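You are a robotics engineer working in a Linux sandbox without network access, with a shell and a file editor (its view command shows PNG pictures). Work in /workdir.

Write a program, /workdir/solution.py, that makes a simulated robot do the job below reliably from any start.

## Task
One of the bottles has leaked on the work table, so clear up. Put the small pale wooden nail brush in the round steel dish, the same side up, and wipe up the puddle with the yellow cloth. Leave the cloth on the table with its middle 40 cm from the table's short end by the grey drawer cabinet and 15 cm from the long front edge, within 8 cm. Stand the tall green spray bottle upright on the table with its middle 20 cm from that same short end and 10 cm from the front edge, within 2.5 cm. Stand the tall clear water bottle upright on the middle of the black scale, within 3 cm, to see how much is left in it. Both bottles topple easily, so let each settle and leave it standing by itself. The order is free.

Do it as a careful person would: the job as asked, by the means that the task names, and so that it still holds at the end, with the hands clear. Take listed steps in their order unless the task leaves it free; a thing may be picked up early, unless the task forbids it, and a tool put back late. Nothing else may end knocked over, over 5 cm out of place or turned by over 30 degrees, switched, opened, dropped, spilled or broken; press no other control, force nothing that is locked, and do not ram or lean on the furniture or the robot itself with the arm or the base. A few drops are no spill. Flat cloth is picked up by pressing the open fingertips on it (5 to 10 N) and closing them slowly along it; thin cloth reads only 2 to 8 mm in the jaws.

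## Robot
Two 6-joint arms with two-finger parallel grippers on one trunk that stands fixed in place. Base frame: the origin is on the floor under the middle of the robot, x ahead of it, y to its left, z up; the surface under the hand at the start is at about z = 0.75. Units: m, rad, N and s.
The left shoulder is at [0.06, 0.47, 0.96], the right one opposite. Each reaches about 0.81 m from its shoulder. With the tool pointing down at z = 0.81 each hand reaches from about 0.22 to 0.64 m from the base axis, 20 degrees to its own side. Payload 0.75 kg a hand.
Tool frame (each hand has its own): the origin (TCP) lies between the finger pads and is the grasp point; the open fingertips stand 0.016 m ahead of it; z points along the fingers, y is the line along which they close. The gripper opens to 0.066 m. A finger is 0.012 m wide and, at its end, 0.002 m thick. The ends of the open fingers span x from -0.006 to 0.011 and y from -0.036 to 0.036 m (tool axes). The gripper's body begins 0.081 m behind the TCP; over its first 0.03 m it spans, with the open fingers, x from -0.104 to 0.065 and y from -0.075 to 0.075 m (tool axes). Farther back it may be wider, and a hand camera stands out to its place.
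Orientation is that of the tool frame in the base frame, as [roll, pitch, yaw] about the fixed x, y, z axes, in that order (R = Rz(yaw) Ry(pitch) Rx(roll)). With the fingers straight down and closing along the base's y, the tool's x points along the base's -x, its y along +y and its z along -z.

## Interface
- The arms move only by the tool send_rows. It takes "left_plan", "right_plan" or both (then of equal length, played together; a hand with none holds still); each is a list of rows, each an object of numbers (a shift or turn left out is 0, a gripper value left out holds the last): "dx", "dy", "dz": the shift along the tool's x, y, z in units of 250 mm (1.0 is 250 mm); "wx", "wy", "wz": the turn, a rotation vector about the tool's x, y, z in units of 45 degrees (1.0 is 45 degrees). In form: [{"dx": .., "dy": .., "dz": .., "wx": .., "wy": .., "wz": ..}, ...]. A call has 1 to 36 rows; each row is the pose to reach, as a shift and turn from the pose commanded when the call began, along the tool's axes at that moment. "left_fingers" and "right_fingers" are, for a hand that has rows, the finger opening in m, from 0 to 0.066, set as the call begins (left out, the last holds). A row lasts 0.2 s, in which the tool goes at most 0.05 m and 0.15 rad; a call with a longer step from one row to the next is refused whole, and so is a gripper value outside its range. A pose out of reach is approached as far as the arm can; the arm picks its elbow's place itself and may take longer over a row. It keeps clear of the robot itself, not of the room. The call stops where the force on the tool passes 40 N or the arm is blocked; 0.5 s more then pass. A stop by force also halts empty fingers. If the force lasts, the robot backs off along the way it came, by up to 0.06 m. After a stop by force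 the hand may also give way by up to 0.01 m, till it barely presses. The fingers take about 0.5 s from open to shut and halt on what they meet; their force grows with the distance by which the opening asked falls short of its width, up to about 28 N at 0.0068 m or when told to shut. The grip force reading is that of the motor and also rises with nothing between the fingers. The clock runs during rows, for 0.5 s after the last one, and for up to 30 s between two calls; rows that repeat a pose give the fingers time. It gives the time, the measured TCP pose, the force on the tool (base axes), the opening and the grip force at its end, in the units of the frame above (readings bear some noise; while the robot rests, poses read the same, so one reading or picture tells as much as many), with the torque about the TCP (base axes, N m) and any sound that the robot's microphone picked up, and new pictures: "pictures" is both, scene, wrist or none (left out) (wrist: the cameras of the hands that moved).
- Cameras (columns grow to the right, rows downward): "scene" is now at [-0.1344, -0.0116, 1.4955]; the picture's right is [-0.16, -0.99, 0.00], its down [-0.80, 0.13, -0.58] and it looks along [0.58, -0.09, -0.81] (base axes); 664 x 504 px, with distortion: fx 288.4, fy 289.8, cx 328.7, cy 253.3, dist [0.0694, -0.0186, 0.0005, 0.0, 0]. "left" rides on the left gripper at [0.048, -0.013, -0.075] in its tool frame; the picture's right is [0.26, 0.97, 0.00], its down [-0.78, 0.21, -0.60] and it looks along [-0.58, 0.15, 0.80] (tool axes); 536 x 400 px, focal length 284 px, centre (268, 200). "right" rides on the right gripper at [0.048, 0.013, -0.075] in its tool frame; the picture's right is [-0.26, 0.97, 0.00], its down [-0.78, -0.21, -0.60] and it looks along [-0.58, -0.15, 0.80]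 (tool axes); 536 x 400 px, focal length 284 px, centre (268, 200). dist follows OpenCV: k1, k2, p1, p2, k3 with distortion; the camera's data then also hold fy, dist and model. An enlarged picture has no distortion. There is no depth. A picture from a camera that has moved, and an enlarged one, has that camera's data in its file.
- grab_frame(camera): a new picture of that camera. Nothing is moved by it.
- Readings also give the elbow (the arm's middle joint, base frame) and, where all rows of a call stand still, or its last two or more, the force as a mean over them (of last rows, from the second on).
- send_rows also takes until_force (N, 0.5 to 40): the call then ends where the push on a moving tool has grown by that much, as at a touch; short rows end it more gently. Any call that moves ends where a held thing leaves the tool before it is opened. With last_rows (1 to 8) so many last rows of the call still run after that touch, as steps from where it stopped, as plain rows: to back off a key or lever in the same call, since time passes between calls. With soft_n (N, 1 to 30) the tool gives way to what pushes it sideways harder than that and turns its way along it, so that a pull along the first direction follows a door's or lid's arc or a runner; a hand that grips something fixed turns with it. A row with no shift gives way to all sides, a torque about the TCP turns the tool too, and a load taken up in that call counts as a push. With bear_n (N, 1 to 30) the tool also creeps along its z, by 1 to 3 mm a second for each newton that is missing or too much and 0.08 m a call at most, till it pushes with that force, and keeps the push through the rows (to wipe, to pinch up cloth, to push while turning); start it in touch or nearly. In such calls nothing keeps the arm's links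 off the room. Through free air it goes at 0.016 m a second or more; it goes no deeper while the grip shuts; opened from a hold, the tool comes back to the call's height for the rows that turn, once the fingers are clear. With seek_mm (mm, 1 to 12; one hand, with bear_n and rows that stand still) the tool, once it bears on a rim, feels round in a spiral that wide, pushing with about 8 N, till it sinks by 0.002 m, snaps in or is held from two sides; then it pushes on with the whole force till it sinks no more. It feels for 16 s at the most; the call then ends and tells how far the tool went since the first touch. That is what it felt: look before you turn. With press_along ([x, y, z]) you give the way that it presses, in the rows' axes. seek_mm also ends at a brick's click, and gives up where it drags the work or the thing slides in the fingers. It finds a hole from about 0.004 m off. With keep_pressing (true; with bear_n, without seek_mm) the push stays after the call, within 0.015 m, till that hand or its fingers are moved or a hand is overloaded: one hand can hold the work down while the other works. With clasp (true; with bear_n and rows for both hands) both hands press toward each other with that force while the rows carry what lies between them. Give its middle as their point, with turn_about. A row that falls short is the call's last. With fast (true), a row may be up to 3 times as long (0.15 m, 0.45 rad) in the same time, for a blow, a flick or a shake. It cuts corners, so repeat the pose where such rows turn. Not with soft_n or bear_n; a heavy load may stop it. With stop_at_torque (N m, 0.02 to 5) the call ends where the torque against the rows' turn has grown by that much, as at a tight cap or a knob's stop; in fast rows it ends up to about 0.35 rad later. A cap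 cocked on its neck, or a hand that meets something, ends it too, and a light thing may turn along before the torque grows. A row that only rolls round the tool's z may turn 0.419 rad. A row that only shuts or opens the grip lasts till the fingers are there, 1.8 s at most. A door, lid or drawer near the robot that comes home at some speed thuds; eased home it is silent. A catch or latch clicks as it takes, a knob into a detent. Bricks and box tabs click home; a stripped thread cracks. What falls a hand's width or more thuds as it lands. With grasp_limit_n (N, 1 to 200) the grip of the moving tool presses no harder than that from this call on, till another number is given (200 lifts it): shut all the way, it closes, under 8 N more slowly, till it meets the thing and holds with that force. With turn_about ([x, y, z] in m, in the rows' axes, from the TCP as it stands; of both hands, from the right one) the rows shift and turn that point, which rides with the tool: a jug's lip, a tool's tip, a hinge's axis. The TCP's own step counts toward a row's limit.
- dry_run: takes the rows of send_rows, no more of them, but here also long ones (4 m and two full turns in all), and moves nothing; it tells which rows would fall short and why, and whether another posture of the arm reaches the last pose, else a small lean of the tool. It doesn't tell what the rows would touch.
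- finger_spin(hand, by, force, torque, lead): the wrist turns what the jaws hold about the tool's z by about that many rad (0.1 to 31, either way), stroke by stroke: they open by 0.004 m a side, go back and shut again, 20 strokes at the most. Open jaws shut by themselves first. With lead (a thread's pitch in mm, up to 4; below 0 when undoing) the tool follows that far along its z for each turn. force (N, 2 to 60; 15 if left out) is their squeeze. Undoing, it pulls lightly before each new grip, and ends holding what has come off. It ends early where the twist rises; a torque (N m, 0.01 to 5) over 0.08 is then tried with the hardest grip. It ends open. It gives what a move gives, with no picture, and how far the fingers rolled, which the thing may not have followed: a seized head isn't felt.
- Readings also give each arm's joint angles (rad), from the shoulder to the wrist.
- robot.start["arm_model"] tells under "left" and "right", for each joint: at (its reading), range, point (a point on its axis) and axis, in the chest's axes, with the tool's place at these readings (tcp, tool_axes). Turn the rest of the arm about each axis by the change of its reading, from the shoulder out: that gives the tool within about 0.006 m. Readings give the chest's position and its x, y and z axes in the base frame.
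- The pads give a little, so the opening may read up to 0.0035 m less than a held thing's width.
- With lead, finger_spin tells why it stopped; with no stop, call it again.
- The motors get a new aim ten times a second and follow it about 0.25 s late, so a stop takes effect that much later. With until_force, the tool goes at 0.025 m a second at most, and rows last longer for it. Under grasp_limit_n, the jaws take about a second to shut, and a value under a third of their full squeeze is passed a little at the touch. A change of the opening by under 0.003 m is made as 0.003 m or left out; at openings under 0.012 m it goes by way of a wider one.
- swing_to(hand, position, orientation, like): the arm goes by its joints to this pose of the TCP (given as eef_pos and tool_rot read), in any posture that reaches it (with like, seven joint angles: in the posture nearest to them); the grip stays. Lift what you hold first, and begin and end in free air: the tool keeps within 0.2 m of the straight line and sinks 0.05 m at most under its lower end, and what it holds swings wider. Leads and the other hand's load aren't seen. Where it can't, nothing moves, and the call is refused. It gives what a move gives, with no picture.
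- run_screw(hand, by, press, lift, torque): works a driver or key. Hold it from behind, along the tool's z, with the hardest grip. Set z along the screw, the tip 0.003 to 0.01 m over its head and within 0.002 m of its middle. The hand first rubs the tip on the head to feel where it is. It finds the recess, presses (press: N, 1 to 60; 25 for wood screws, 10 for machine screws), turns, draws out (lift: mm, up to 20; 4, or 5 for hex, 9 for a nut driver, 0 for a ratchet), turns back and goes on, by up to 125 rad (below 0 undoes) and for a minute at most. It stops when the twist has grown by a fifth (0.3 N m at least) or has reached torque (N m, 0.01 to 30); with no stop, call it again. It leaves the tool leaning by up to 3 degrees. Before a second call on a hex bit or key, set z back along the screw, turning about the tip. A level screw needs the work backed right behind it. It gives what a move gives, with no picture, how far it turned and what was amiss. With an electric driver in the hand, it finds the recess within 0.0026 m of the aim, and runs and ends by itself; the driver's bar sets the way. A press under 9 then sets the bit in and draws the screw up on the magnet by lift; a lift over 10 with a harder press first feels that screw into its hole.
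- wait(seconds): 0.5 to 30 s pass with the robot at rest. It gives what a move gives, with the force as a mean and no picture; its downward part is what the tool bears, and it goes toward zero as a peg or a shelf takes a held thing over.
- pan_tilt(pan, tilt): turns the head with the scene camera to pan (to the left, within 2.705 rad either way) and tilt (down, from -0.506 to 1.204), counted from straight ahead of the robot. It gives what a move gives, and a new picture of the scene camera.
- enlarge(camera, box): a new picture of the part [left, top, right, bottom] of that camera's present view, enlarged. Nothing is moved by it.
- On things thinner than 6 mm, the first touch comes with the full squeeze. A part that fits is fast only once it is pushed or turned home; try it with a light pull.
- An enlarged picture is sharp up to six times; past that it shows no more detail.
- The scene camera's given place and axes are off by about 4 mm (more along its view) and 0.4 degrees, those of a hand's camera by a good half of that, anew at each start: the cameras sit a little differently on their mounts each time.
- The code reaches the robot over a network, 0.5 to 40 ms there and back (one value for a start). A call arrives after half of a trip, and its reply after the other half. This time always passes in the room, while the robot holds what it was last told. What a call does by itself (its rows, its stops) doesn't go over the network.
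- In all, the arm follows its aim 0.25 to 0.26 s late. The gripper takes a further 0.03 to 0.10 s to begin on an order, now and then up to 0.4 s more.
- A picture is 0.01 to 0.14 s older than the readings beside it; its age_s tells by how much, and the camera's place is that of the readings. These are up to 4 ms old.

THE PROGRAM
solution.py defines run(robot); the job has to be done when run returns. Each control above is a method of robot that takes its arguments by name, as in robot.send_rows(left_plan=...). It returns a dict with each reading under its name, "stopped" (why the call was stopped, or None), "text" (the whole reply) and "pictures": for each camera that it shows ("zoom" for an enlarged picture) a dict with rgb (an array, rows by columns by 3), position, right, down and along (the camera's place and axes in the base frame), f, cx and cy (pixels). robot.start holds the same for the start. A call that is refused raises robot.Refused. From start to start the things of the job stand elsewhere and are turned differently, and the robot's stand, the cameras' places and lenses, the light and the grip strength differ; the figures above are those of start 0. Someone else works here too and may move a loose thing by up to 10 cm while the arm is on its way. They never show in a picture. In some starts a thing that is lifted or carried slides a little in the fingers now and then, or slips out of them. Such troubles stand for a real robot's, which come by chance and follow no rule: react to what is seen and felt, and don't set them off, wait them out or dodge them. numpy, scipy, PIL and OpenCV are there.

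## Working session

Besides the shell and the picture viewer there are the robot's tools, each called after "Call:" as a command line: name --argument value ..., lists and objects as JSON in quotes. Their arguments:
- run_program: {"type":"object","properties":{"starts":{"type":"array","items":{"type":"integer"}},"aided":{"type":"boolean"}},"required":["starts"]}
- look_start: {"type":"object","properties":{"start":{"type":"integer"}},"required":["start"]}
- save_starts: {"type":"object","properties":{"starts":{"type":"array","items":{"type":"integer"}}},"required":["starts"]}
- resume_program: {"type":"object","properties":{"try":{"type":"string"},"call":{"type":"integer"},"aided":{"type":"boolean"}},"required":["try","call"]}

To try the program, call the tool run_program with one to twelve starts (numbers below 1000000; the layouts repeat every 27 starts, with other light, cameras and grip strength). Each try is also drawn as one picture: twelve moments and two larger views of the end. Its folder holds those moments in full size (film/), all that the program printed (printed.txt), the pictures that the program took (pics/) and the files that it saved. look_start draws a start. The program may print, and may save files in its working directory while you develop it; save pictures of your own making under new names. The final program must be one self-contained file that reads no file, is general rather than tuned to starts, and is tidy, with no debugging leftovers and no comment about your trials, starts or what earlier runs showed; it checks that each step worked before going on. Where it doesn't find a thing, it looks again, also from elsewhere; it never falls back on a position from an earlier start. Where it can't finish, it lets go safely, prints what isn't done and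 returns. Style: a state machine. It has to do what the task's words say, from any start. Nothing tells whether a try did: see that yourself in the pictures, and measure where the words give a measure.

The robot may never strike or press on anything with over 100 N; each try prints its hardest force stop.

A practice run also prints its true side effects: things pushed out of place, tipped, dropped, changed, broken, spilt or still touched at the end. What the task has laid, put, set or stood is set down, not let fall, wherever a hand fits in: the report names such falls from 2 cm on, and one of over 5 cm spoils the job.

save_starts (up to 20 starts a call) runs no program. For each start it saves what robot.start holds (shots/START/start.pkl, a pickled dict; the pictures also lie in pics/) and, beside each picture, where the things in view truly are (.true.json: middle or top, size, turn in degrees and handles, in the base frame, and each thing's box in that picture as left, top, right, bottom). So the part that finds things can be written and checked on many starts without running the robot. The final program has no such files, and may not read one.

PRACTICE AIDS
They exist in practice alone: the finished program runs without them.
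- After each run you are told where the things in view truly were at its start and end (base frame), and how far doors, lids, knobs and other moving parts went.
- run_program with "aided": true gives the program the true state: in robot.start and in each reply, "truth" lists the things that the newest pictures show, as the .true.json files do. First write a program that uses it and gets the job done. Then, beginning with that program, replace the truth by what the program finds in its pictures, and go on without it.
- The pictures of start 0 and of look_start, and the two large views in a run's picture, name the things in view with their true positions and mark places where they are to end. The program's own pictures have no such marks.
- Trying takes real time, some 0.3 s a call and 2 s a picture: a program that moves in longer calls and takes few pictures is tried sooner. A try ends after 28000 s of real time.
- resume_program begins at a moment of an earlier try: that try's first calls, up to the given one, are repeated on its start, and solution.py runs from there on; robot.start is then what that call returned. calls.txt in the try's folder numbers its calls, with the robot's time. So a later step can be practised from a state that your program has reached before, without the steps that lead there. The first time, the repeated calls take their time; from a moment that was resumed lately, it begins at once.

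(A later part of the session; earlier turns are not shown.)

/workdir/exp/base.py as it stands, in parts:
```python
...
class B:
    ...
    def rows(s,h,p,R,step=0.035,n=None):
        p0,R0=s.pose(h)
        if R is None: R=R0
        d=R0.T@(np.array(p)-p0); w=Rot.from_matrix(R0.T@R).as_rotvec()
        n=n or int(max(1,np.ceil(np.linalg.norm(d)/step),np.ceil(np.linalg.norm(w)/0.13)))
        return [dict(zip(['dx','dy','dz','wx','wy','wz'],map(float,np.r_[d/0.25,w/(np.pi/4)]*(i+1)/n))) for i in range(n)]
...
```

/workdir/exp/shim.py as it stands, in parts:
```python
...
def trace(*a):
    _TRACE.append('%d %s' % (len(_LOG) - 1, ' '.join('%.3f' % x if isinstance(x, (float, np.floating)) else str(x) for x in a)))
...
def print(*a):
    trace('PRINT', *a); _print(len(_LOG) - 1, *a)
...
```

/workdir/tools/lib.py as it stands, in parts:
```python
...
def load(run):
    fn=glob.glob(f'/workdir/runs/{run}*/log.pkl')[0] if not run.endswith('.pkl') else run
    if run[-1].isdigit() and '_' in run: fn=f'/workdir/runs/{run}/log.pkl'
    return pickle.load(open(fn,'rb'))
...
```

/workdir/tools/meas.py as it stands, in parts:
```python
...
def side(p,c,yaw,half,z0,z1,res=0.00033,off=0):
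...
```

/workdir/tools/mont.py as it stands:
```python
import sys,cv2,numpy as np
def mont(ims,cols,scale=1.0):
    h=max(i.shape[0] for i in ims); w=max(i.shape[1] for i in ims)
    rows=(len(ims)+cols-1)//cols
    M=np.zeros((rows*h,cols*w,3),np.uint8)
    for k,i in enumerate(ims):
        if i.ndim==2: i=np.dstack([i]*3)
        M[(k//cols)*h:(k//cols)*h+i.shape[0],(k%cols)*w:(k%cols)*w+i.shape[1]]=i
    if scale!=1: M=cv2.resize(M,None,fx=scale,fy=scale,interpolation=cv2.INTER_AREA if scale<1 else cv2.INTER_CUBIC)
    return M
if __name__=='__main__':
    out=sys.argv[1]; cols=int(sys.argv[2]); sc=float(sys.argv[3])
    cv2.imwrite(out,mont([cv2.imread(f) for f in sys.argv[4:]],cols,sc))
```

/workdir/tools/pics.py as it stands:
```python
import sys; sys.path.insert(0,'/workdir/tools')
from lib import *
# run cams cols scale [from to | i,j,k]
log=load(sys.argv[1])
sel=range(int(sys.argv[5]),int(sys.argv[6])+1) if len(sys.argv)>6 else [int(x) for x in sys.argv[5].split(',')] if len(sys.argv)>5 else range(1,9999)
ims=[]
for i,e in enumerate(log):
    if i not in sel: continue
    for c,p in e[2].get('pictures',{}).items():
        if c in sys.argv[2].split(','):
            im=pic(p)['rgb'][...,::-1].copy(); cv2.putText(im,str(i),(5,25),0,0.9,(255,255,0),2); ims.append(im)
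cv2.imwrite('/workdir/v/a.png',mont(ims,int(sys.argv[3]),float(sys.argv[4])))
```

View /workdir/runs/011_start0/film.png

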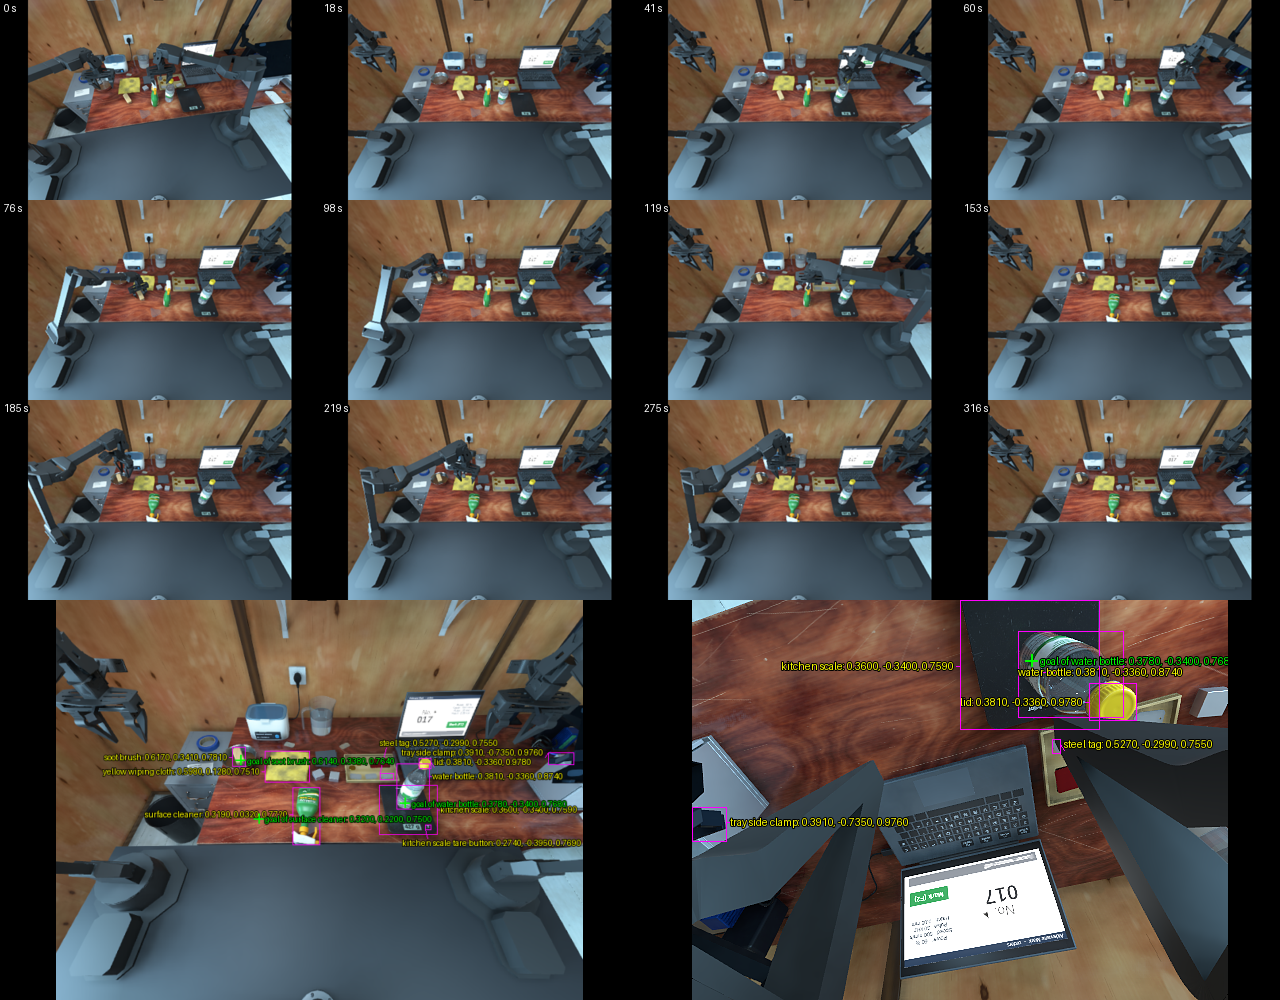

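```bash
cd /workdir && cat > tools/slides.py <<'E'
import sys,glob,re,numpy as np
for fn in sorted(glob.glob(f'/workdir/runs/{sys.argv[1]}*/trace.txt')):
    T={};name=None;state=None;rows=[];out=[]
    for l in open(fn):
        w=l.split(); i=int(w[0])
        nums=lambda s:[np.array(x.split(),float) for x in re.findall(r'\[([-\d. e]+)\]',s)]
        if w[1]=='TRUTH':
            n=' '.join(w[2:4]); tail=l.split(']')[1].split()
            T[n]=(nums(l)[0],tail[1],re.findall(r'\[([\d.]+),',l))
        if w[1]=='move': name={'water':'water bottle','brush':'soot brush','spray':'surface cleaner','cloth':None}[w[2]]; side=[x for x in w if x in('left','right')][0]; lean=l.split(']')[1].split()[1]
        if w[1]=='state':
            if w[2]=='carry': rows=[]; ref=(T[name][0]-last); t0=i
            if state=='carry' : print(fn.split('/')[-2][4:],t0,name[:5],side[0],lean[:4],' '.join(rows))
            state=w[2]
        if w[1]=='STOPPED' and state=='carry': rows.append('STOP')
        if w[1]=='at':
            last=nums(l)[0]
            if state=='carry':
                d=(T[name][0]-last-ref)*1e3; rows.append('%+.0f/%+.0f/%s'%(nums(l)[1][2],d[2],T[name][1]))
E
python tools/slides.py 011
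```

```text
start0 26 water r 0.00 -14/+0/1 -8/-0/1 +1/+1/0 +4/+1/1 +0/+1/2 +1/+0/1 +1/+0/1
start0 68 soot  l 0.00 -22/-1/2 +3/-1/0 +6/-0/1 +13/-1/2 +1/-1/1 -1/-1/0 -0/-1/0 +2/-1/0
start0 105 surfa r 0.45 -13/+0/2 -7/+1/1 -7/+0/1 -4/+1/1 +22/-32/2 +13/-31/6 +10/-25/17
start1 25 water r 0.00 +8/+1/1 -16/+1/1 +1/+1/0 +2/+1/0 +2/+1/1
start1 60 soot  l 0.30 -26/+0/2 +3/+0/1 +3/+1/1 -1/+1/1 +0/+0/1 +0/+1/1 +7/+0/1 +10/+0/2 -0/+1/1 +1/+1/1
start1 99 surfa r 0.45 -13/+0/2 -8/+1/1 -7/+0/1 +1/-0/1 +19/-0/2 -2/-0/1
start1 143 surfa l 0.00 -7/-1/1 -4/-1/1 -6/+1/1 -7/-0/1 -2/+0/1 +1/+0/0 +2/+0/0 +1/+1/0 -0/+1/1 +1/+1/1
start109 26 water r 0.15 +5/+1/1 -12/+1/1 +0/+1/0 +3/+0/0 +1/+0/1
start109 60 soot  l 0.00 -26/+0/2 +1/+0/1 +4/+0/1 -0/+0/1 +1/+0/1 +7/+1/2 +11/+0/2 -1/+1/1 -2/+1/1 +1/+1/1
start109 99 surfa l 0.45 -8/+1/1 -1/+0/0 STOP
start109 127 surfa l 0.30 +11/+0/1 STOP
start109 151 surfa l 0.30 -4/+0/1 -6/+2/1 -1/+0/0 -14/+1/2 +2/+1/1 +2/+1/0 +0/+1/1 +2/+2/1 -0/+2/1 +1/+2/1
start12 27 water r 0.00 -11/+0/2 -5/+1/1 -1/+1/1 +3/+1/1 +0/+1/1 +1/+1/1 +1/+1/0
start12 86 soot  l 0.15 -20/-0/2 +1/-0/0 +4/+1/1 +1/+1/1 +1/+0/1
start12 126 surfa r 0.45 -13/+1/2 -2/-0/1 -19/-0/2 -0/-1/0
start12 161 surfa l 0.00 -1/-0/0 -6/-0/1 +1/+0/0 +2/+1/0 +2/+1/0 +1/+2/0
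start17 25 water r 0.00 -16/+1/2 -9/+1/1 +3/+0/1 +2/+1/1 +2/+0/0 +0/+1/0 +1/+1/1
start17 64 soot  l 0.00 -13/-0/2 +0/+0/1 +2/-0/1 +9/+0/2 +1/-0/0 -1/-0/1 +1/-0/1 -1/+0/1
start17 105 surfa l 0.30 -9/+1/0 -6/+1/0 -10/+1/0 -8/-1/0 +3/+1/1 +3/+1/1 +2/+0/1 +1/+0/1 +1/+0/1 +1/+0/1
start19 25 water r 0.00 -13/+1/2 -7/+1/1 -5/-1/1 +2/+1/1 +3/+1/1 +1/-0/0 +2/-0/1 +1/-1/1
start19 64 soot  l 0.00 -12/+0/2 +0/-0/1 +8/+0/2 +2/+1/1 +1/+1/2 -1/+1/2 -1/+1/2
start19 105 surfa l 0.00 +2/+1/1 -8/+2/1 +3/+1/1 +1/+1/0 +1/+2/0 +1/+3/1 +1/+3/1 +1/+3/0
start22 24 water r 0.00 -14/+1/2 -7/+1/1 -1/+1/0 +6/+1/1 +1/+1/0 +1/+1/0 +1/+2/0
start22 65 surfa l 0.00 -8/-11/0 -5/-10/0 -3/-10/0 -3/-10/0 -4/-11/0 +1/-10/1 +1/-10/1 +1/-11/1 +2/-10/1 +1/-11/1 +1/-11/1
start22 106 soot  l 0.30 -15/-1/2 -0/-1/0 +14/-0/2 +0/-0/0 -1/+0/0 -2/+1/0 -3/+2/4 +5/+2/4 -0/+2/4 -0/+2/4
start23 27 water r 0.00 -3/+0/0 +2/+1/0 -12/+1/2 +1/+0/0 +0/+0/1 +1/+0/1
start23 66 soot  l 0.30 -18/-0/2 -0/-0/1 +17/-1/3 +0/+0/1 -1/-0/1 -0/-1/1 -1/-1/1 -0/-0/1
start3 26 water r 0.00 -10/+1/1 -1/+1/1 +6/+1/1 +1/+1/1 +0/+1/1 -0/+2/1
start3 70 soot  l 0.30 -23/+0/2 +5/-1/1 -0/-0/1 +0/-1/0 +1/-2/0 +17/-3/1 -0/-3/0 +0/-4/2
start3 131 surfa r 0.45 -15/+1/2 -8/+0/1 +1/+1/1 +15/+1/2 -0/+2/1 -1/+2/1 +1/+4/2 -0/+5/1 STOP
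start3 182 surfa l 0.00 -14/-0/2 -6/-0/1 -2/-0/1 +2/-0/1 +2/+0/1
start4 24 water r 0.00 -15/+0/2 -7/+1/1 -5/-1/1 +3/+1/1 +4/+0/1 -0/-0/0 +1/+0/1 +1/+0/1
start4 61 soot  l 0.00 -17/+1/2 +1/+0/1 +2/+0/1 +4/+1/1 +7/+1/2 +1/+1/1 -1/+1/1 +1/+1/1
start4 101 surfa r 0.45 -15/+1/2 -8/+0/1 -7/-1/1 -4/+0/1 +2/+0/1 +22/+0/3 +1/-1/1
start4 140 surfa l 0.00 -5/+0/0 +4/+0/0 -6/+1/1 +1/+1/0 +1/+2/1 +3/+2/0 +1/+2/1
start6 28 water r 0.00 -7/+1/1 +2/+0/0 -11/+1/1 +2/+1/1 +2/+1/0 +1/+1/0
start6 62 soot  l 0.00 -11/-0/2 +0/-0/1 +8/-0/2 +0/-0/1 -1/-0/1 +1/-1/1 -1/+0/1 -0/+0/1
start6 102 surfa l 0.15 -12/+1/1 -2/+1/0 -11/+0/1 +2/+0/1 +3/-0/1 +1/-0/0 +1/-0/1
```

```bash
cd /workdir && python - <<'E'
import sys; sys.path.insert(0,'tools')
from lib import *
log=load('011_start0')
for i in range(102,120):
    o=log[i][2]
    if log[i][0]=='send_rows': print(i,o['time_s'],o['right_eef_pos'],o['right_tool_rot'],o['right_finger_gap'],o['right_gripper_force'],o['right_ft_force'],o['right_joint angles'],o['right_elbow'])
E
python tools/pics.py 011_start0 right 2 1 103,113
```

```text
102 122.7 [0.3831, -0.0676, 0.953] [3.136, 0.43, 3.089] 0.0658 0.0 [1.4, 4.0, 6.5] [1.037, 0.433, 0.0, 1.382, -0.414, 1.147, 1.225] [0.1519, -0.3149, 1.207]
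104 126.4 [0.3837, -0.0678, 0.9518] [3.134, 0.433, 3.089] 0.0238 14.5 [-0.1, 2.2, 6.9] [1.035, 0.435, 0.0, 1.386, -0.417, 1.14, 1.227] [0.1519, -0.3149, 1.207]
105 127.3 [0.3838, -0.0679, 0.9518] [3.134, 0.433, 3.089] 0.0238 27.9 [-1.9, -1.7, 3.4] [1.035, 0.435, 0.0, 1.386, -0.415, 1.14, 1.227] [0.1519, -0.3149, 1.207]
106 128.6 [0.3816, -0.0704, 0.9604] [-3.124, 0.412, 3.096] 0.0238 27.7 [-9.1, -14.9, -8.7] [1.033, 0.435, 0.0, 1.351, -0.398, 1.199, 1.199] [0.1519, -0.3149, 1.207]
107 129.9 [0.3838, -0.068, 0.9661] [-3.135, 0.422, 3.093] 0.0238 27.6 [-5.2, -10.0, -11.3] [1.035, 0.435, 0.0, 1.333, -0.401, 1.203, 1.199] [0.1519, -0.3149, 1.207]
108 131.0 [0.3847, -0.0672, 0.9668] [-3.136, 0.428, 3.091] 0.0238 26.9 [4.3, 7.2, -7.8] [1.035, 0.435, 0.0, 1.333, -0.407, 1.201, 1.203] [0.1519, -0.3149, 1.207]
109 132.1 [0.3847, -0.0671, 0.969] [-3.14, 0.429, 3.094] 0.0238 27.2 [6.4, 9.4, -11.1] [1.035, 0.429, 0.0, 1.333, -0.405, 1.199, 1.197] [0.1508, -0.316, 1.2079]
110 134.0 [0.3873, -0.0299, 0.9953] [3.101, 0.461, -2.913] 0.0238 27.6 [-10.1, -16.2, -6.6] [1.038, 0.433, 0.0, 1.248, -0.332, 1.124, 0.894] [0.1511, -0.315, 1.207]
111 135.9 [0.3967, 0.0125, 0.9859] [3.137, 0.47, -2.587] 0.0238 27.9 [-10.3, -18.6, -1.2] [1.03, 0.548, 0.0, 1.094, -0.232, 1.086, 0.539] [0.1671, -0.2931, 1.185]
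112 137.8 [0.4009, 0.056, 0.9832] [3.115, 0.463, -2.297] 0.0241 28.2 [-12.1, -19.1, 1.2] [1.011, 0.696, 0.0, 0.841, -0.054, 1.143, 0.169] [0.1859, -0.2679, 1.1522]
117 139.5 [0.3983, 0.0563, 0.9831] [3.105, 0.451, -2.299] 0.0241 27.8 [-2.2, -4.4, 10.4] [1.011, 0.7, 0.0, 0.831, -0.038, 1.161, 0.166] [0.187, -0.268, 1.1509]
118 143.0 [0.3952, 0.0555, 0.9832] [3.101, 0.422, -2.297] 0.0241 27.9 [-12.4, -21.2, -2.6] [1.012, 0.717, 0.0, 0.792, -0.031, 1.21, 0.164] [0.1881, -0.2649, 1.1472]
119 144.9 [0.3936, 0.0553, 0.9741] [3.1, 0.396, -2.299] 0.0342 0.0 [-13.2, -22.0, -6.6] [1.012, 0.735, 0.0, 0.784, -0.026, 1.225, 0.164] [0.19, -0.262, 1.143]
```

View /workdir/v/a.png

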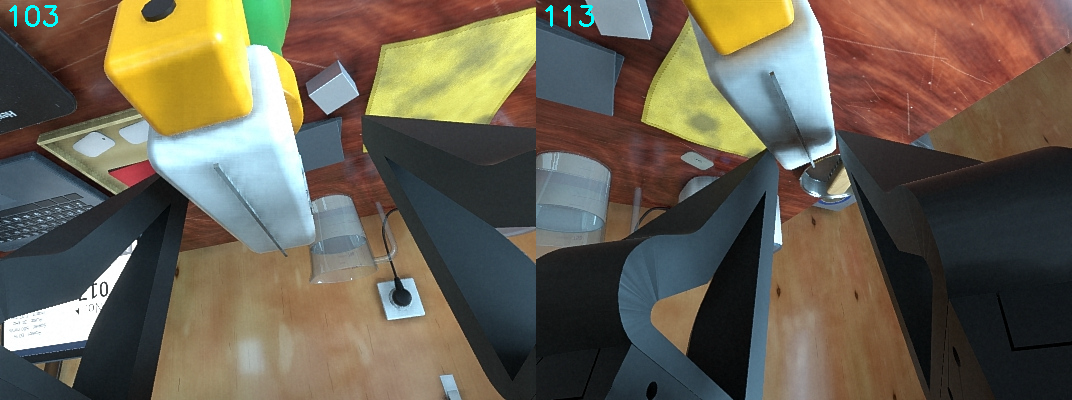

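```bash
cd /workdir; sed -n '45,120p' runs/011_start24/calls.txt | tr '\n' ';' | cut -c1-1800; echo; ls runs/011_start24/pics | grep png | tr '\n' ' '; ls -la --time-style=full-iso runs/011_start24 runs/011_start23 | cut -c30-
```

```text
45 59.5 s send_rows;46 62.6 s send_rows;47 62.6 s enlarge;48 62.6 s enlarge;49 62.6 s enlarge;50 66.9 s send_rows;51 66.9 s grab_frame;52 67.7 s enlarge;53 67.7 s enlarge;54 67.7 s enlarge;55 69.8 s send_rows;56 69.8 s grab_frame;57 71.3 s send_rows;58 71.3 s grab_frame;59 73.1 s send_rows;60 73.1 s grab_frame;61 75.7 s send_rows;62 76.6 s send_rows;63 79.4 s send_rows;64 81.3 s send_rows;65 83.0 s send_rows;66 84.5 s send_rows;67 86.7 s send_rows;68 90.2 s send_rows;69 90.2 s enlarge;70 90.2 s enlarge;71 90.3 s enlarge;72 99.2 s send_rows;73 99.2 s grab_frame;74 100.0 s enlarge;75 100.0 s enlarge;76 100.0 s enlarge;77 101.2 s send_rows;78 101.2 s grab_frame;79 103.0 s send_rows;80 103.9 s send_rows;81 103.9 s grab_frame;82 105.6 s send_rows;83 106.5 s send_rows;84 106.5 s grab_frame;85 110.3 s send_rows;86 111.2 s send_rows;87 112.8 s send_rows;88 113.9 s send_rows;89 115.1 s send_rows;90 116.3 s send_rows;91 118.0 s send_rows;92 120.0 s send_rows;93 120.0 s grab_frame;94 120.3 s enlarge;95 120.4 s enlarge;96 120.4 s enlarge;97 121.7 s send_rows;98 125.3 s send_rows;99 127.4 s send_rows;100 129.5 s send_rows;101 131.8 s send_rows;102 134.0 s send_rows;103 135.5 s send_rows;104 137.0 s send_rows;105 140.4 s send_rows;106 140.4 s enlarge;107 140.4 s enlarge;108 140.4 s enlarge;109 144.2 s send_rows;110 144.2 s grab_frame;111 145.0 s enlarge;112 145.1 s enlarge;113 145.1 s enlarge;114 146.2 s send_rows;115 146.2 s grab_frame;116 147.9 s send_rows;117 147.9 s grab_frame;

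000_left.png 000_right.png 000_scene.png 005_scene.png 006_zoom.png 007_zoom.png 008_zoom.png 010_left.png 014_right.png 015_zoom.png 016_zoom.png 017_zoom.png 020_right.png 022_right.png 029_right.png 041_right.png 042_zoom.png 043_zoom.png 044_zoom.png 057_zoom.png 058_zoom.png 059_zoom.png 061_left.png 062_zoom.png 064_zoom.png 065_zoom.png 067_left.png 069_left.png 072_left.png 084_zoom.png 085_zoom.png 086_zoom.png 089_right.png 090_zoom.png 091_zoom.png 092_zoom.png 094_right.png 097_right.png 101_right.png 112_right.png 113_zoom.png 114_zoom.png 115_zoom.png 127_zoom.png 128_zoom.png 129_zoom.png 132_left.png 133_zoom.png 134_zoom.png 135_zoom.png 137_left.png 139_left.png 

 4096 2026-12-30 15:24:56.791626038 +0000 .
 4096 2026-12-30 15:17:42.719605287 +0000 ..
 7928 1970-01-01 00:00:00.000000000 +0000 calls.txt
 4096 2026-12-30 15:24:56.723626035 +0000 film
68624 1970-01-01 00:00:00.000000000 +0000 film.png
30811 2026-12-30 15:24:35.543625023 +0000 log.pkl
12288 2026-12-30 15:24:34.356223749 +0000 pics
  566 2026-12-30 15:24:35.315625012 +0000 printed.txt
57487 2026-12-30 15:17:42.735792668 +0000 solution.py
33422 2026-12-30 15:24:35.318242823 +0000 trace.txt



4096 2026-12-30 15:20:42.207613868 +0000 .
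4096 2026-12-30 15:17:42.719605287 +0000 ..
2343 1970-01-01 00:00:00.000000000 +0000 calls.txt
4096 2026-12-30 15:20:42.194551972 +0000 film
1612 1970-01-01 00:00:00.000000000 +0000 film.png
4096 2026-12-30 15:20:25.697531070 +0000 pics
 139 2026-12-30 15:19:06.959804532 +0000 printed.txt
7487 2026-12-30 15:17:21.892691310 +0000 solution.py
```

View /workdir/runs/011_start24/film.png

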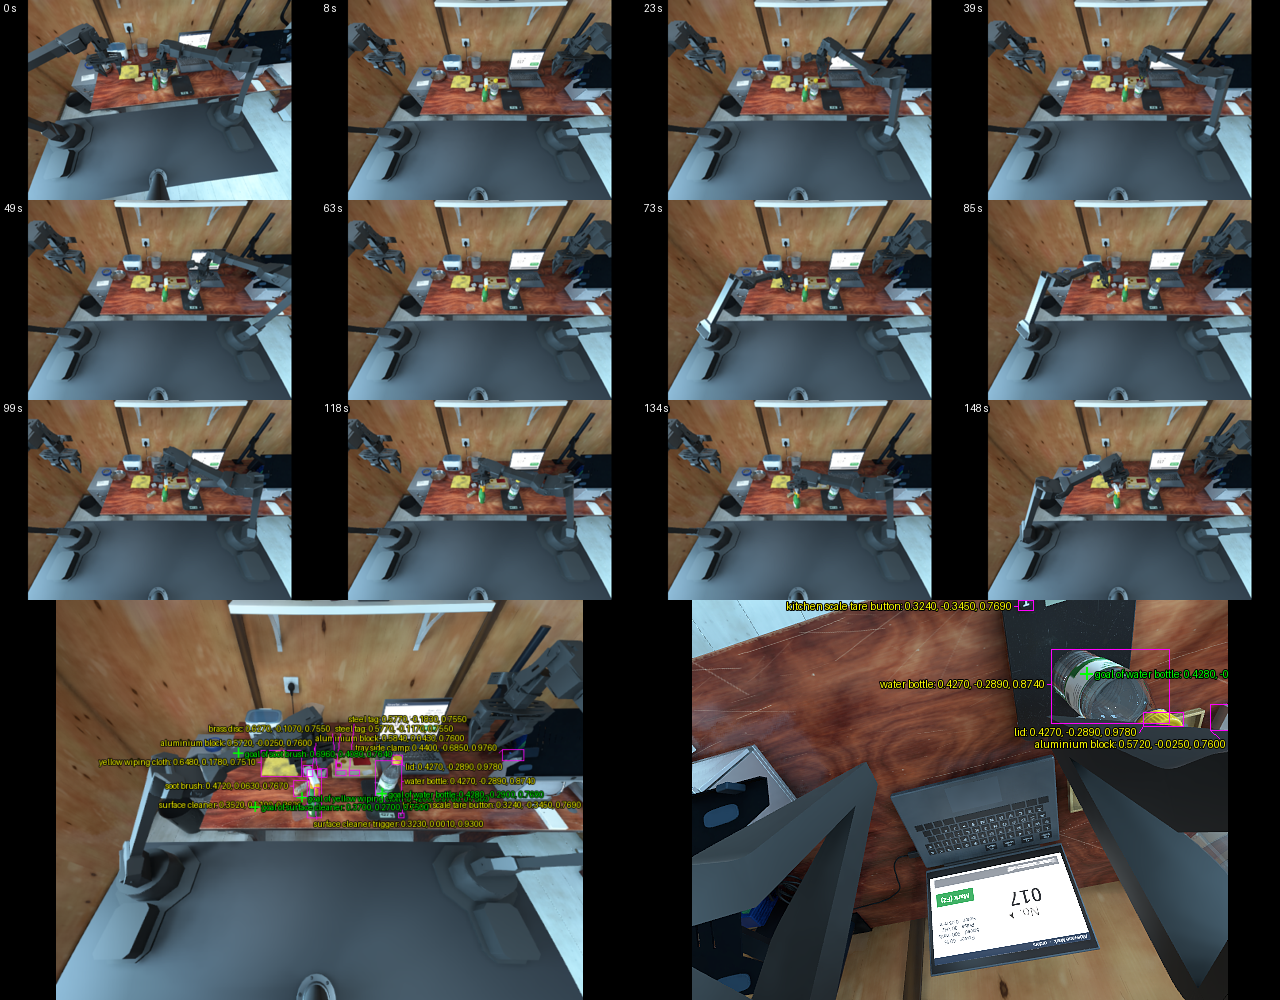

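```bash
cd /workdir && free -m; cat /sys/fs/cgroup/memory.max /sys/fs/cgroup/memory.peak /sys/fs/cgroup/memory.events 2>/dev/null; cat /sys/fs/cgroup/memory/memory.{limit_in_bytes,max_usage_in_bytes,oom_control} 2>/dev/null; dmesg 2>/dev/null | tail -5; grep cpu runs/011_*/trace.txt; ls -la runs/011_*/log.pkl | cut -c25-; ps aux | head -20 | cut -c1-200
python - <<'E'
import cv2,sys
sys.path.insert(0,'tools')
from mont import mont
d='runs/011_start24/pics/'
a=[cv2.imread(d+f) for f in ('072_left.png','139_left.png')]
z=cv2.imread(d+'085_zoom.png'); print(z.shape)
cv2.imwrite('v/a.png',mont(a+[cv2.resize(z,(536,int(536*z.shape[0]/z.shape[1])))[:400]],3,1))
E
```

```text
               total        used        free      shared  buff/cache   available
Mem:            3984         317        3722          13         137        3667
Swap:              0           0           0
9223372036854771712
4011745280
oom_kill_disable 0
under_oom 0
oom_kill 0
runs/011_start0/trace.txt:245 cpu 40.633
runs/011_start1/trace.txt:213 cpu 21.531
runs/011_start109/trace.txt:221 cpu 23.894
runs/011_start12/trace.txt:227 cpu 25.197
runs/011_start17/trace.txt:176 cpu 17.672
runs/011_start19/trace.txt:302 cpu 47.548
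runs/011_start22/trace.txt:180 cpu 16.325
runs/011_start23/trace.txt:372 cpu 44.459
runs/011_start3/trace.txt:305 cpu 31.581
runs/011_start4/trace.txt:296 cpu 60.828
runs/011_start6/trace.txt:200 cpu 25.186
 19074974 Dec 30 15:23 runs/011_start0/log.pkl
 12235791 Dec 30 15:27 runs/011_start1/log.pkl
 13882326 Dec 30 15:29 runs/011_start109/log.pkl
 14202068 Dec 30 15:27 runs/011_start12/log.pkl
 10808311 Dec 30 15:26 runs/011_start17/log.pkl
 16876911 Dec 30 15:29 runs/011_start19/log.pkl
  9715580 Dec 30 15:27 runs/011_start22/log.pkl
 19630811 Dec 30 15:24 runs/011_start23/log.pkl
 15737772 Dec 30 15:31 runs/011_start3/log.pkl
 19585095 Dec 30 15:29 runs/011_start4/log.pkl
 13120166 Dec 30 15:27 runs/011_start6/log.pkl
USER       PID %CPU %MEM    VSZ   RSS TTY      STAT START   TIME COMMAND
root         1  0.1  0.3  65080 12984 ?        S<Ll 09:42   0:58 /process_api --firecracker-init --addr 0.0.0.0:2024 --max-ws-buffer-size 32768 --block-local-connections --log-vsock-port 5002 --contro
root         2  0.0  0.0      0     0 ?        S    09:42   0:00 [kthreadd]
root         3  0.0  0.0      0     0 ?        S    09:42   0:00 [pool_workqueue_release]
root         4  0.0  0.0      0     0 ?        I<   09:42   0:00 [kworker/R-rcu_gp]
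root         5  0.0  0.0      0     0 ?        I<   09:42   0:00 [kworker/R-sync_wq]
root         6  0.0  0.0      0     0 ?        I<   09:42   0:00 [kworker/R-kvfree_rcu_reclaim]
root         7  0.0  0.0      0     0 ?        I<   09:42   0:00 [kworker/R-slub_flushwq]
root         8  0.0  0.0      0     0 ?        I<   09:42   0:00 [kworker/R-netns]
root        10  0.0  0.0      0     0 ?        I<   09:42   0:00 [kworker/0:0H-kblockd]
root        13  0.0  0.0      0     0 ?        I<   09:42   0:00 [kworker/R-mm_percpu_wq]
root        14  0.0  0.0      0     0 ?        S    09:42   0:00 [ksoftirqd/0]
root        15  0.0  0.0      0     0 ?        I    09:42   0:01 [rcu_preempt]
root        16  0.0  0.0      0     0 ?        S    09:42   0:00 [rcu_exp_par_gp_kthread_worker/0]
root        17  0.0  0.0      0     0 ?        S    09:42   0:00 [rcu_exp_gp_kthread_worker]
root        18  0.0  0.0      0     0 ?        S    09:42   0:00 [migration/0]
root        19  0.0  0.0      0     0 ?        I<   09:42   0:00 [kworker/R-vmap_drain]
root        20  0.0  0.0      0     0 ?        I<   09:42   0:00 [kworker/R-vmap_drain_helpers]
root        21  0.0  0.0      0     0 ?        S    09:42   0:00 [cpuhp/0]
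root        22  0.0  0.0      0     0 ?        S    09:42   0:00 [cpuhp/1]
(504, 664, 3)
```

View /workdir/v/a.png

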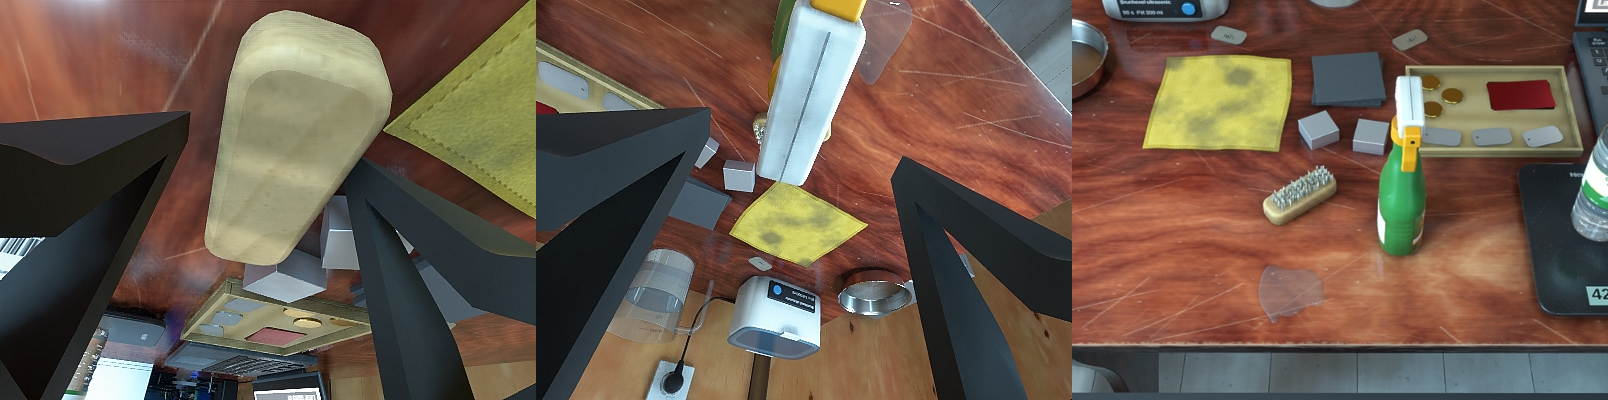

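```bash
cd /workdir && cat > tools/kin.py <<'E'
import sys; sys.path.insert(0,'/workdir/tools')
from lib import *
from scipy.spatial.transform import Rotation as Rot
J=[0,1,3,4,5,6]
class Kin:
    def __init__(s,start,side):
        m=start['arm_model'][side]; s.m=m; s.c=np.array(start['chest position'])
        s.at=np.array(m['at']); s.pt=np.array(m['point'])+s.c; s.ax=np.array(m['axis']); s.ax=s.ax/np.maximum(np.linalg.norm(s.ax,axis=1,keepdims=True),1e-9)
        s.p=np.array(m['tcp'])+s.c; s.R=np.array(m['tool_axes']).T
    def fk(s,q):
        R=np.eye(3); t=np.zeros(3); A=[];Pp=[]
        for j in range(7):
            A.append(R@s.ax[j]); Pp.append(R@s.pt[j]+t)
            r=Rot.from_rotvec(s.ax[j]*(q[j]-s.at[j])).as_matrix()
            t=t+R@(s.pt[j]-r@s.pt[j]); R=R@r
        p=R@s.p+t; A=np.array(A); Pp=np.array(Pp)
        return p,R@s.R,np.vstack([np.cross(A,p-Pp).T,A.T])[:,J]
    def ik(s,p,R,q):
        q=np.array(q,float)
        for _ in range(20):
            a,B,Jm=s.fk(q); e=np.r_[p-a,Rot.from_matrix(R@B.T).as_rotvec()]
            if np.abs(e).max()<1e-7: break
            d=np.linalg.solve(Jm.T@Jm+1e-6*np.eye(6),Jm.T@e); q[J]+=d*min(1,0.3/np.abs(d).max())
        return q
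def pose(o,side): return np.array(o[side+'_eef_pos']),Rot.from_euler('xyz',o[side+'_tool_rot']).as_matrix()
E
cat > /tmp/a.py <<'E'
import sys; sys.path.insert(0,'/workdir/tools')
from kin import *
np.set_printoptions(precision=3,suppress=True,linewidth=200)
log=load('011_start0'); st=log[0][2]
print(st['arm_model']['right'])
for side in ('right',):
    K=Kin(st,side); p,R=pose(st,side)
    for i,(n,k,o) in enumerate(log[:42]):
        if n=='send_rows' and side+'_plan' in k:
            r=k[side+'_plan'][-1]; p=p+R@np.array([r['dx'],r['dy'],r['dz']])*.25; R=R@Rot.from_rotvec(np.array([r['wx'],r['wy'],r['wz']])*np.pi/4).as_matrix()
        elif i: continue
        q=np.array(o[side+'_joint angles']); a,B,Jm=K.fk(q); pm,Rm=pose(o,side)
        qm=K.ik(pm,Rm,q); qc=K.ik(p,R,q)
        tau=Jm.T@np.r_[o[side+'_ft_force'],o[side+'_ft_torque']]
        print(i,'fk',np.round((a-pm)*1e3,1),'lag',np.round((qc-qm)[J]*1e3).astype(int),'dq',np.round((qm-ql)[J]*1e3).astype(int) if i else '', 'tau',np.round(tau,2),'B' if 'bear_n' in k else ''); ql=qm
E
python /tmp/a.py
```

```text
{'at': [0.92031, 0.36268, 0.0, 1.23796, 0.00052, 1.55387, 0.91961], 'range': [[-3.05433, 3.05433], [-1.81514, 1.22173], [0.0, 0.0], [0.03491, 3.10669], [-3.05433, 3.05433], [-1.8326, 2.19911], [-3.05433, 3.05433]], 'point': [[0.06, -0.47, -0.0481], [0.06, -0.47, 0.0], [0.06, -0.47, 0.0], [0.1582, -0.341, 0.2594], [0.2792, -0.1819, 0.2534], [0.3398, -0.1024, 0.2504], [0.3389, -0.1034, 0.1457]], 'axis': [[0.0, 0.0, 1.0], [-0.7958, 0.6056, 0.0], [0.0, 0.0, 0.0], [-0.7958, 0.6056, 0.0], [0.6054, 0.7954, -0.0297], [-0.7957, 0.6056, 0.0006], [-0.0082, -0.0098, -0.9999]], 'slides': [False, False, False, False, False, False, False], 'tcp': [0.3382, -0.1043, 0.0507], 'tool_axes': [[-1.0, 0.0002, 0.0074], [0.0002, 1.0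, -0.0098], [-0.0074, -0.0098, -0.9999]]}
0 fk [0.4 0.3 0.2] lag [0 0 0 0 0 0] dq  tau [ 0.36 -0.45 -0.18  0.19  0.08 -0.  ] 
2 fk [ 0.2 -0.3 -0.1] lag [ 0  4 -1 -1 -2  0] dq [   0    1 -139    1  136    0] tau [-0.2   2.05  5.13 -0.14  3.06  0.  ] 
4 fk [ 0.2  0.  -0.5] lag [ 11 -10  -9 -12   6   7] dq [-815 -622  569    7   58 -811] tau [-0.1   1.28 -0.61 -0.13 -1.65  0.1 ] 
12 fk [0.1 0.  0.6] lag [  7  15 -14  -6  -1  -4] dq [ 630  448 -319  -19 -145  110] tau [-0.33  1.5   5.25 -0.04  3.35 -0.01] 
17 fk [ 0.3  0.5 -0.1] lag [ 0 14  1 -2 -1  1] dq [ -6  38  54  29 -85  16] tau [ 0.4  -1.05 -0.31  0.08  0.26 -0.01] 
19 fk [-0.5 -0.2 -0. ] lag [ -2  13 -12  -4   1   1] dq [-18  78 -16   6 -35  -7] tau [ 0.11  1.44  4.79 -0.11  3.23  0.03] 
20 fk [-0.3 -0.2 -0.5] lag [-3  9 -6 -3  2 -2] dq [ -2   3 -20  -2   1   4] tau [0.11 1.63 5.21 0.08 2.99 0.  ] 
22 fk [-0.2  0.6  0.3] lag [-3 18 -4  0  5 -7] dq [  -2   13  118   -1 -142   -5] tau [ 0.06 -2.36 -2.32  0.05 -0.28  0.05] 
23 fk [ 0.  -0.2 -0.3] lag [-2 15 -1 -1  4  0] dq [ -2  12  -1   4   4 -12] tau [ 0.22 -1.51 -1.03 -0.03  0.1  -0.01] 
25 fk [-0.2 -0.5 -0.5] lag [ 2  9  0 -6  0  5] dq [-3  6  0  5  4 -4] tau [-0.13 -1.88 -1.07 -0.02  0.24 -0.04] 
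26 fk [-0.2 -0.5 -0.4] lag [ 2  9 -1 -6  0  5] dq [0 0 0 0 0 0] tau [-0.38 -2.07 -1.07 -0.13  0.35 -0.02] 
27 fk [ 0.2 -0.   0.1] lag [  2 -16 -11  -6   5   6] dq [  0  -1 -86  -1 118   2] tau [0.22 4.86 5.21 0.03 1.18 0.01] 
28 fk [-0.1 -0.4 -0.6] lag [  2 -34 -10  -9   0   0] dq [  0  -7 -10   4   9   7] tau [ 0.35  4.43  2.36  0.17 -0.62  0.04] 
29 fk [ 0.5 -0.5  0.4] lag [  1 -33 -10  -7  -3  -1] dq [  1 -19   0  -5  -3  -4] tau [ 0.1   4.46  1.51  0.04 -1.01  0.03] 
30 fk [-0.2  0.2  0.1] lag [  0 -32   5  -4  -9   2] dq [-66 -99 131   0 -45 -70] tau [-0.08  1.85 -4.12 -0.04 -3.67  0.01] 
31 fk [-0.2 -0.2  0.3] lag [  3 -26  -2  -6   2   6] dq [-79 -95 143   4 -52 -74] tau [ 0.18  1.69 -3.71  0.06 -3.16  0.03] 
32 fk [ 0.2 -0.5  0.1] lag [  2 -26  -1 -12   1   4] dq [-81 -74  95   1 -12 -77] tau [ 0.33  1.47 -3.5   0.39 -2.82  0.06] 
33 fk [ 0.1 -0.   0. ] lag [  5 -27   2 -18  -6  10] dq [-102  -68   82    0  -12 -104] tau [ 0.13  1.37 -3.75  0.15 -2.95  0.01] 
38 fk [-0.3 -0.  -0.5] lag [ 10 -19  -3 -18  -1  15] dq [ 11  -7   7 -10 -11  14] tau [-0.24  1.6  -2.1  -0.   -1.97 -0.01] 
39 fk [ 0.2  0.1 -0.4] lag [  7 -18 -47 -15  62  12] dq [  2  -1  45  -3 -63   3] tau [-0.2   0.14 -1.67 -0.   -0.83  0.02] B
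40 fk [-0.2 -0.3 -0.3] lag [  6 -19 -71 -13  98  11] dq [  1   1  24  -1 -36   1] tau [-0.12 -0.8  -0.9  -0.01  0.21 -0.  ] B
41 fk [-0.3 -0.4 -0.1] lag [  5 -21 -75 -12 109   9] dq [  1   2   4  -2 -12   1] tau [ 0.01 -0.94 -0.72  0.05 -0.19  0.01] B
```

```bash
cd /workdir && cat > /tmp/a.py <<'E'
import sys; sys.path.insert(0,'/workdir/tools')
from kin import *
import matplotlib; matplotlib.use('Agg'); import matplotlib.pyplot as plt
E
python /tmp/a.py; cat > /tmp/b.py <<'E'
import sys; sys.path.insert(0,'/workdir/tools')
from kin import *
np.set_printoptions(precision=3,suppress=True,linewidth=200)
data=[]
for fn in sorted(glob.glob('/workdir/runs/011*/log.pkl')):
    log=pickle.load(open(fn,'rb')); st=log[0][2]
    for side in ('left','right'):
        K=Kin(st,side); p,R=pose(st,side); q=np.array(st[side+'_joint angles']); qc=K.ik(p,R,q); ql=qc.copy(); seg=0
        for i,(n,k,o) in enumerate(log):
            if not(n=='send_rows' and side+'_plan' in k): continue
            pm,Rm=pose(o,side); qm=K.ik(pm,Rm,np.array(o[side+'_joint angles']))
            if 'bear_n' in k or o['stopped']:
                p,R=pm,Rm; qc=qm.copy(); ql=qm; seg+=1; continue
            path=[qc[J]]
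            for r in k[side+'_plan']:
                a=p+R@np.array([r['dx'],r['dy'],r['dz']])*.25; B=R@Rot.from_rotvec(np.array([r['wx'],r['wy'],r['wz']])*np.pi/4).as_matrix()
                qc=K.ik(a,B,qc); path.append(qc[J])
            p,R=a,B
            data.append(dict(run=fn.split('/')[-2],side=side,i=i,seg=seg,path=np.array(path),q0=ql[J],q1=qm[J],gap=o[side+'_finger_gap'],gf=o[side+'_gripper_force'],Jm=K.fk(qm)[2],F=np.r_[o[side+'_ft_force'],o[side+'_ft_torque']],p=pm))
            ql=qm
pickle.dump(data,open('/tmp/jd.pkl','wb'))
E
python /tmp/b.py; cat > /tmp/c.py <<'E'
import pickle,numpy as np
np.set_printoptions(precision=1,suppress=True,linewidth=200)
D=pickle.load(open('/tmp/jd.pkl','rb'))
for run in sorted({d['run'] for d in D})[:7]:
  for side in ('left','right'):
    S=[d for d in D if d['run']==run and d['side']==side and d['seg']==0 and d['gf']<5]
    out=[]
    for j in range(6):
        up=[d['path'][-1,j]-d['q1'][j] for d in S if d['q1'][j]-d['q0'][j]>0.02 and d['path'][-1,j]-d['path'][max(-4,-len(d['path'])),j]>0]
        dn=[d['path'][-1,j]-d['q1'][j] for d in S if d['q1'][j]-d['q0'][j]<-0.02 and d['path'][-1,j]-d['path'][max(-4,-len(d['path'])),j]<0]
        out.append('%s|%s'%(','.join('%.0f'%(x*1e3) for x in up[:4]),','.join('%.0f'%(x*1e3) for x in dn[:4])))
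    print(run[4:],side[0],'   '.join(out))
E
python /tmp/c.py
```

```text
start0 l -0,1|4,11,-4   6,9,13,10|-12,-12   -0,7,10|-12,-1,-8   |0,-4   6,8,5,3|-6,-3,-12   1,0|1,6
start0 r 7|11   15,14,13|-10   1,-4|-1,-14,-6   -2|   -2,6|-1,-1,1,5   |7
start1 l -0,4,3,1|1,-4   1,6,12,8|-11,-7   -1,2,-5|-13,1,-3,-11   3,6|   5,9|5,-4   2,2|1,-9,-2,-2
start1 r 7|21,-1   15,12,9|-13,-35   -8|-22,-7   |-9   9,11,-0|3,9   7|18,3,-2
start109 l 5,4,4|11,8   8,3,8,5|-22,-17   12,3,5|-5,-7,0   |   4|-5,-8,-10   5,1|11,3,0
start109 r 4|20,3   2,15,19|-9   -1,6,-10|13,16,-23,-3   -16|-6   -8,-1|1,8   8|16,-4,3
start12 l 0,-1,1,2|3,-8,-0   15,3,9,11|-15,-14,-31,-12   9,7,9,9|-23,4,-10,-5   5,5|-3   2,4,1,0|-5,-11,-12,-11   6,-3,-4,3|6,-12,-7,-2
start12 r 5|19,-5   16,10,9|-16   3,12,3|-17,-5   -1|-6   8|-1,-6,-7   |11,-5,-9
start17 l -0,-9|-1,3,-0,-1   3,7,2,7|-23,-13   14,-1,22|3   |6   -0,10|-8,-14,-3,-11   2,-8|-2,2,-4
start17 r 6|20   19,18,16,20|-33,-11   23,4,1|-12   -18|-3   |-2,-9,-0   6,11|18
start19 l -3,3,6|2,4   10,10,15,17|-18,-15   12,4,14|-20   2,14,18|9,12   3|-1,-12,-10,-1   2,-3|-2,2,-4,-5
start19 r 2,2|15   24,23,23|-14,-13   -12,-11,7,7|-32,-27,-19   -14|-1,1   13|7,10,-5   |13,-5
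start22 l -2,-2|6,8,-3   6,16,4|-12,-10   -1,11,15|0,-14   |5,6   8|-9,-15,-13   2,2|4,6,-4
start22 r 7|17,3   17,14,16,10|-15   6,10|-14,-6   |-9   |-2,1,-7   8|16Traceback (most recent call last):
  File "/tmp/a.py", line 3, in <module>
    import matplotlib; matplotlib.use('Agg'); import matplotlib.pyplot as plt
    ^^^^^^^^^^^^^^^^^
ModuleNotFoundError: No module named 'matplotlib'
```

```bash
cd /workdir && cat > /tmp/c.py <<'E'
# incremental model: each call, predicted joint change from a play operator whose state is tracked
import pickle,numpy as np
from scipy.optimize import least_squares
np.set_printoptions(precision=1,suppress=True,linewidth=200)
D=pickle.load(open('/tmp/jd.pkl','rb'))
def sim(S,d):
    res=[];lag=np.zeros(6);seg=None;gf=None
    for s in S:
        if s['seg']!=seg: lag=np.zeros(6); age=0; seg=s['seg']
        age+=1
        q=np.zeros(6); l=lag.copy()
        for dq in np.diff(s['path'],axis=0):
            n=np.clip(l+dq,-d,d); q+=l+dq-n; l=n
        real=s['q1']-s['q0']; tot=s['path'][-1]-s['path'][0]
        ok=age>2 and np.abs(tot).max()<0.35 and (gf is not None and abs(gf-s['gf'])<5)
        if ok: res.append((real-q,real-tot,s))
        lag=np.clip(lag+tot-real,-d,d); moved=np.abs(q)>0.01
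        lag[moved]=l[moved]; gf=s['gf']
    return res
for run in sorted({d['run'] for d in D}):
  for side in ('left','right'):
    S=[d for d in D if d['run']==run and d['side']==side]
    best=[]
    G=np.arange(0,0.031,0.001)
    E=np.array([np.mean([np.minimum(np.abs(r[0]),0.01) for r in sim(S,np.full(6,g))],axis=0) for g in G])
    d=G[E.argmin(0)]; R=sim(S,d)
    z=np.array([[(r[2]['Jm']@r[k])[2] for k in (0,1)] for r in R])*1e3
    print(run[4:],side[0],len(R),'d',d*1e3,'res',E.min(0)*1e3,'z rms model/none',np.sqrt((z**2).mean(0)),'max',np.abs(z).max(0))
E
python /tmp/c.py
```

```text
start0 l 45 d [16. 22.  6. 11. 10. 29.] res [3.3 4.4 6.  3.  5.7 4. ] z rms model/none [11.4  9.5] max [31.9 27.8]
start0 r 27 d [ 2. 26.  8.  2.  4.  3.] res [1.1 3.5 4.  2.1 3.6 3.2] z rms model/none [4.1 8. ] max [17.  21.8]
start1 l 45 d [ 4. 23.  3.  2.  0.  3.] res [1.4 3.  4.2 1.8 4.2 2.8] z rms model/none [3.7 7.6] max [13.6 25.7]
start1 r 24 d [ 4. 30.  6.  4.  1.  1.] res [1.4 4.2 4.6 2.2 4.1 2.3] z rms model/none [4.1 8.5] max [12.1 19.6]
start109 l 51 d [ 4. 20.  5.  2.  4.  3.] res [1.4 4.5 6.3 2.3 4.8 3.3] z rms model/none [4.7 8.1] max [18.1 27.3]
start109 r 14 d [ 3. 24.  6.  0.  6.  1.] res [2.  4.8 5.9 2.7 4.3 2.9] z rms model/none [3.4 7.1] max [ 8.  17.4]
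start12 l 38 d [ 4. 22.  7.  3.  4.  3.] res [1.2 2.7 3.4 1.6 4.2 2.5] z rms model/none [2.6 6.2] max [ 8.4 20. ]
start12 r 30 d [ 2. 23.  8.  2.  3.  2.] res [1.5 2.3 4.  1.8 3.  3. ] z rms model/none [2.7 6.3] max [12.6 18.8]
start17 l 42 d [ 3. 17. 10.  0.  8.  4.] res [1.5 4.2 4.5 2.3 4.8 3.5] z rms model/none [3.5 6.6] max [12.2 18.2]
start17 r 15 d [ 5. 26.  8.  1.  1.  7.] res [1.9 2.3 2.5 1.3 4.1 3.2] z rms model/none [1.  6.1] max [ 2.2 16.3]
start19 l 40 d [ 2. 17.  9.  1.  1.  3.] res [1.9 3.5 3.9 2.7 3.  3.6] z rms model/none [3.2 6.6] max [10.5 19.1]
start19 r 60 d [ 4. 20.  9.  2.  4.  4.] res [1.2 2.8 4.  2.2 3.9 2.6] z rms model/none [1.7 6.5] max [ 7.6 19.5]
start22 l 48 d [ 2. 22.  5.  4.  4.  3.] res [1.1 2.8 4.  2.1 3.3 1.8] z rms model/none [1.9 6.2] max [ 7.2 19.3]
start22 r 15 d [ 2. 24.  9.  3.  4.  3.] res [0.7 2.7 2.6 1.4 2.7 1.9] z rms model/none [1.5 5.6] max [ 2.9 14.3]
start23 l 186 d [ 3. 22.  8.  3.  3.  4.] res [1.1 2.5 4.4 2.1 4.1 3.2] z rms model/none [2.8 8.5] max [19.7 27.4]
start23 r 16 d [ 3. 22.  7.  6.  7.  2.] res [1.1 3.3 5.3 1.7 5.  2.6] z rms model/none [2.8 5.5] max [ 7.3 14.4]
start3 l 68 d [ 4. 22.  8.  2.  1.  1.] res [1.2 2.9 4.9 2.9 4.1 3.6] z rms model/none [3.2 8.4] max [19.5 24.5]
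start3 r 31 d [ 2. 22.  8.  2.  6.  3.] res [2.1 2.6 4.  2.4 3.7 3.5] z rms model/none [2.  6.2] max [ 4.9 15. ]
start4 l 36 d [ 2. 20. 10.  1.  4.  2.] res [1.4 3.3 3.5 2.8 3.8 3. ] z rms model/none [3.6 8.5] max [14.9 27.4]
start4 r 49 d [ 1. 21.  7.  2.  5.  5.] res [1.2 3.5 4.4 1.9 4.3 2.5] z rms model/none [ 3.1 10.8] max [12.6 26.5]
start6 l 28 d [ 2. 30. 12.  2.  4.  3.] res [1.3 5.1 4.4 2.3 5.  2.5] z rms model/none [3.6 8.3] max [10.6 23.4]
start6 r 23 d [ 3. 20.  8.  1.  6.  3.] res [1.1 2.8 4.3 1.8 3.8 2.2] z rms model/none [2.6 6.8] max [10.7 19.3]
```

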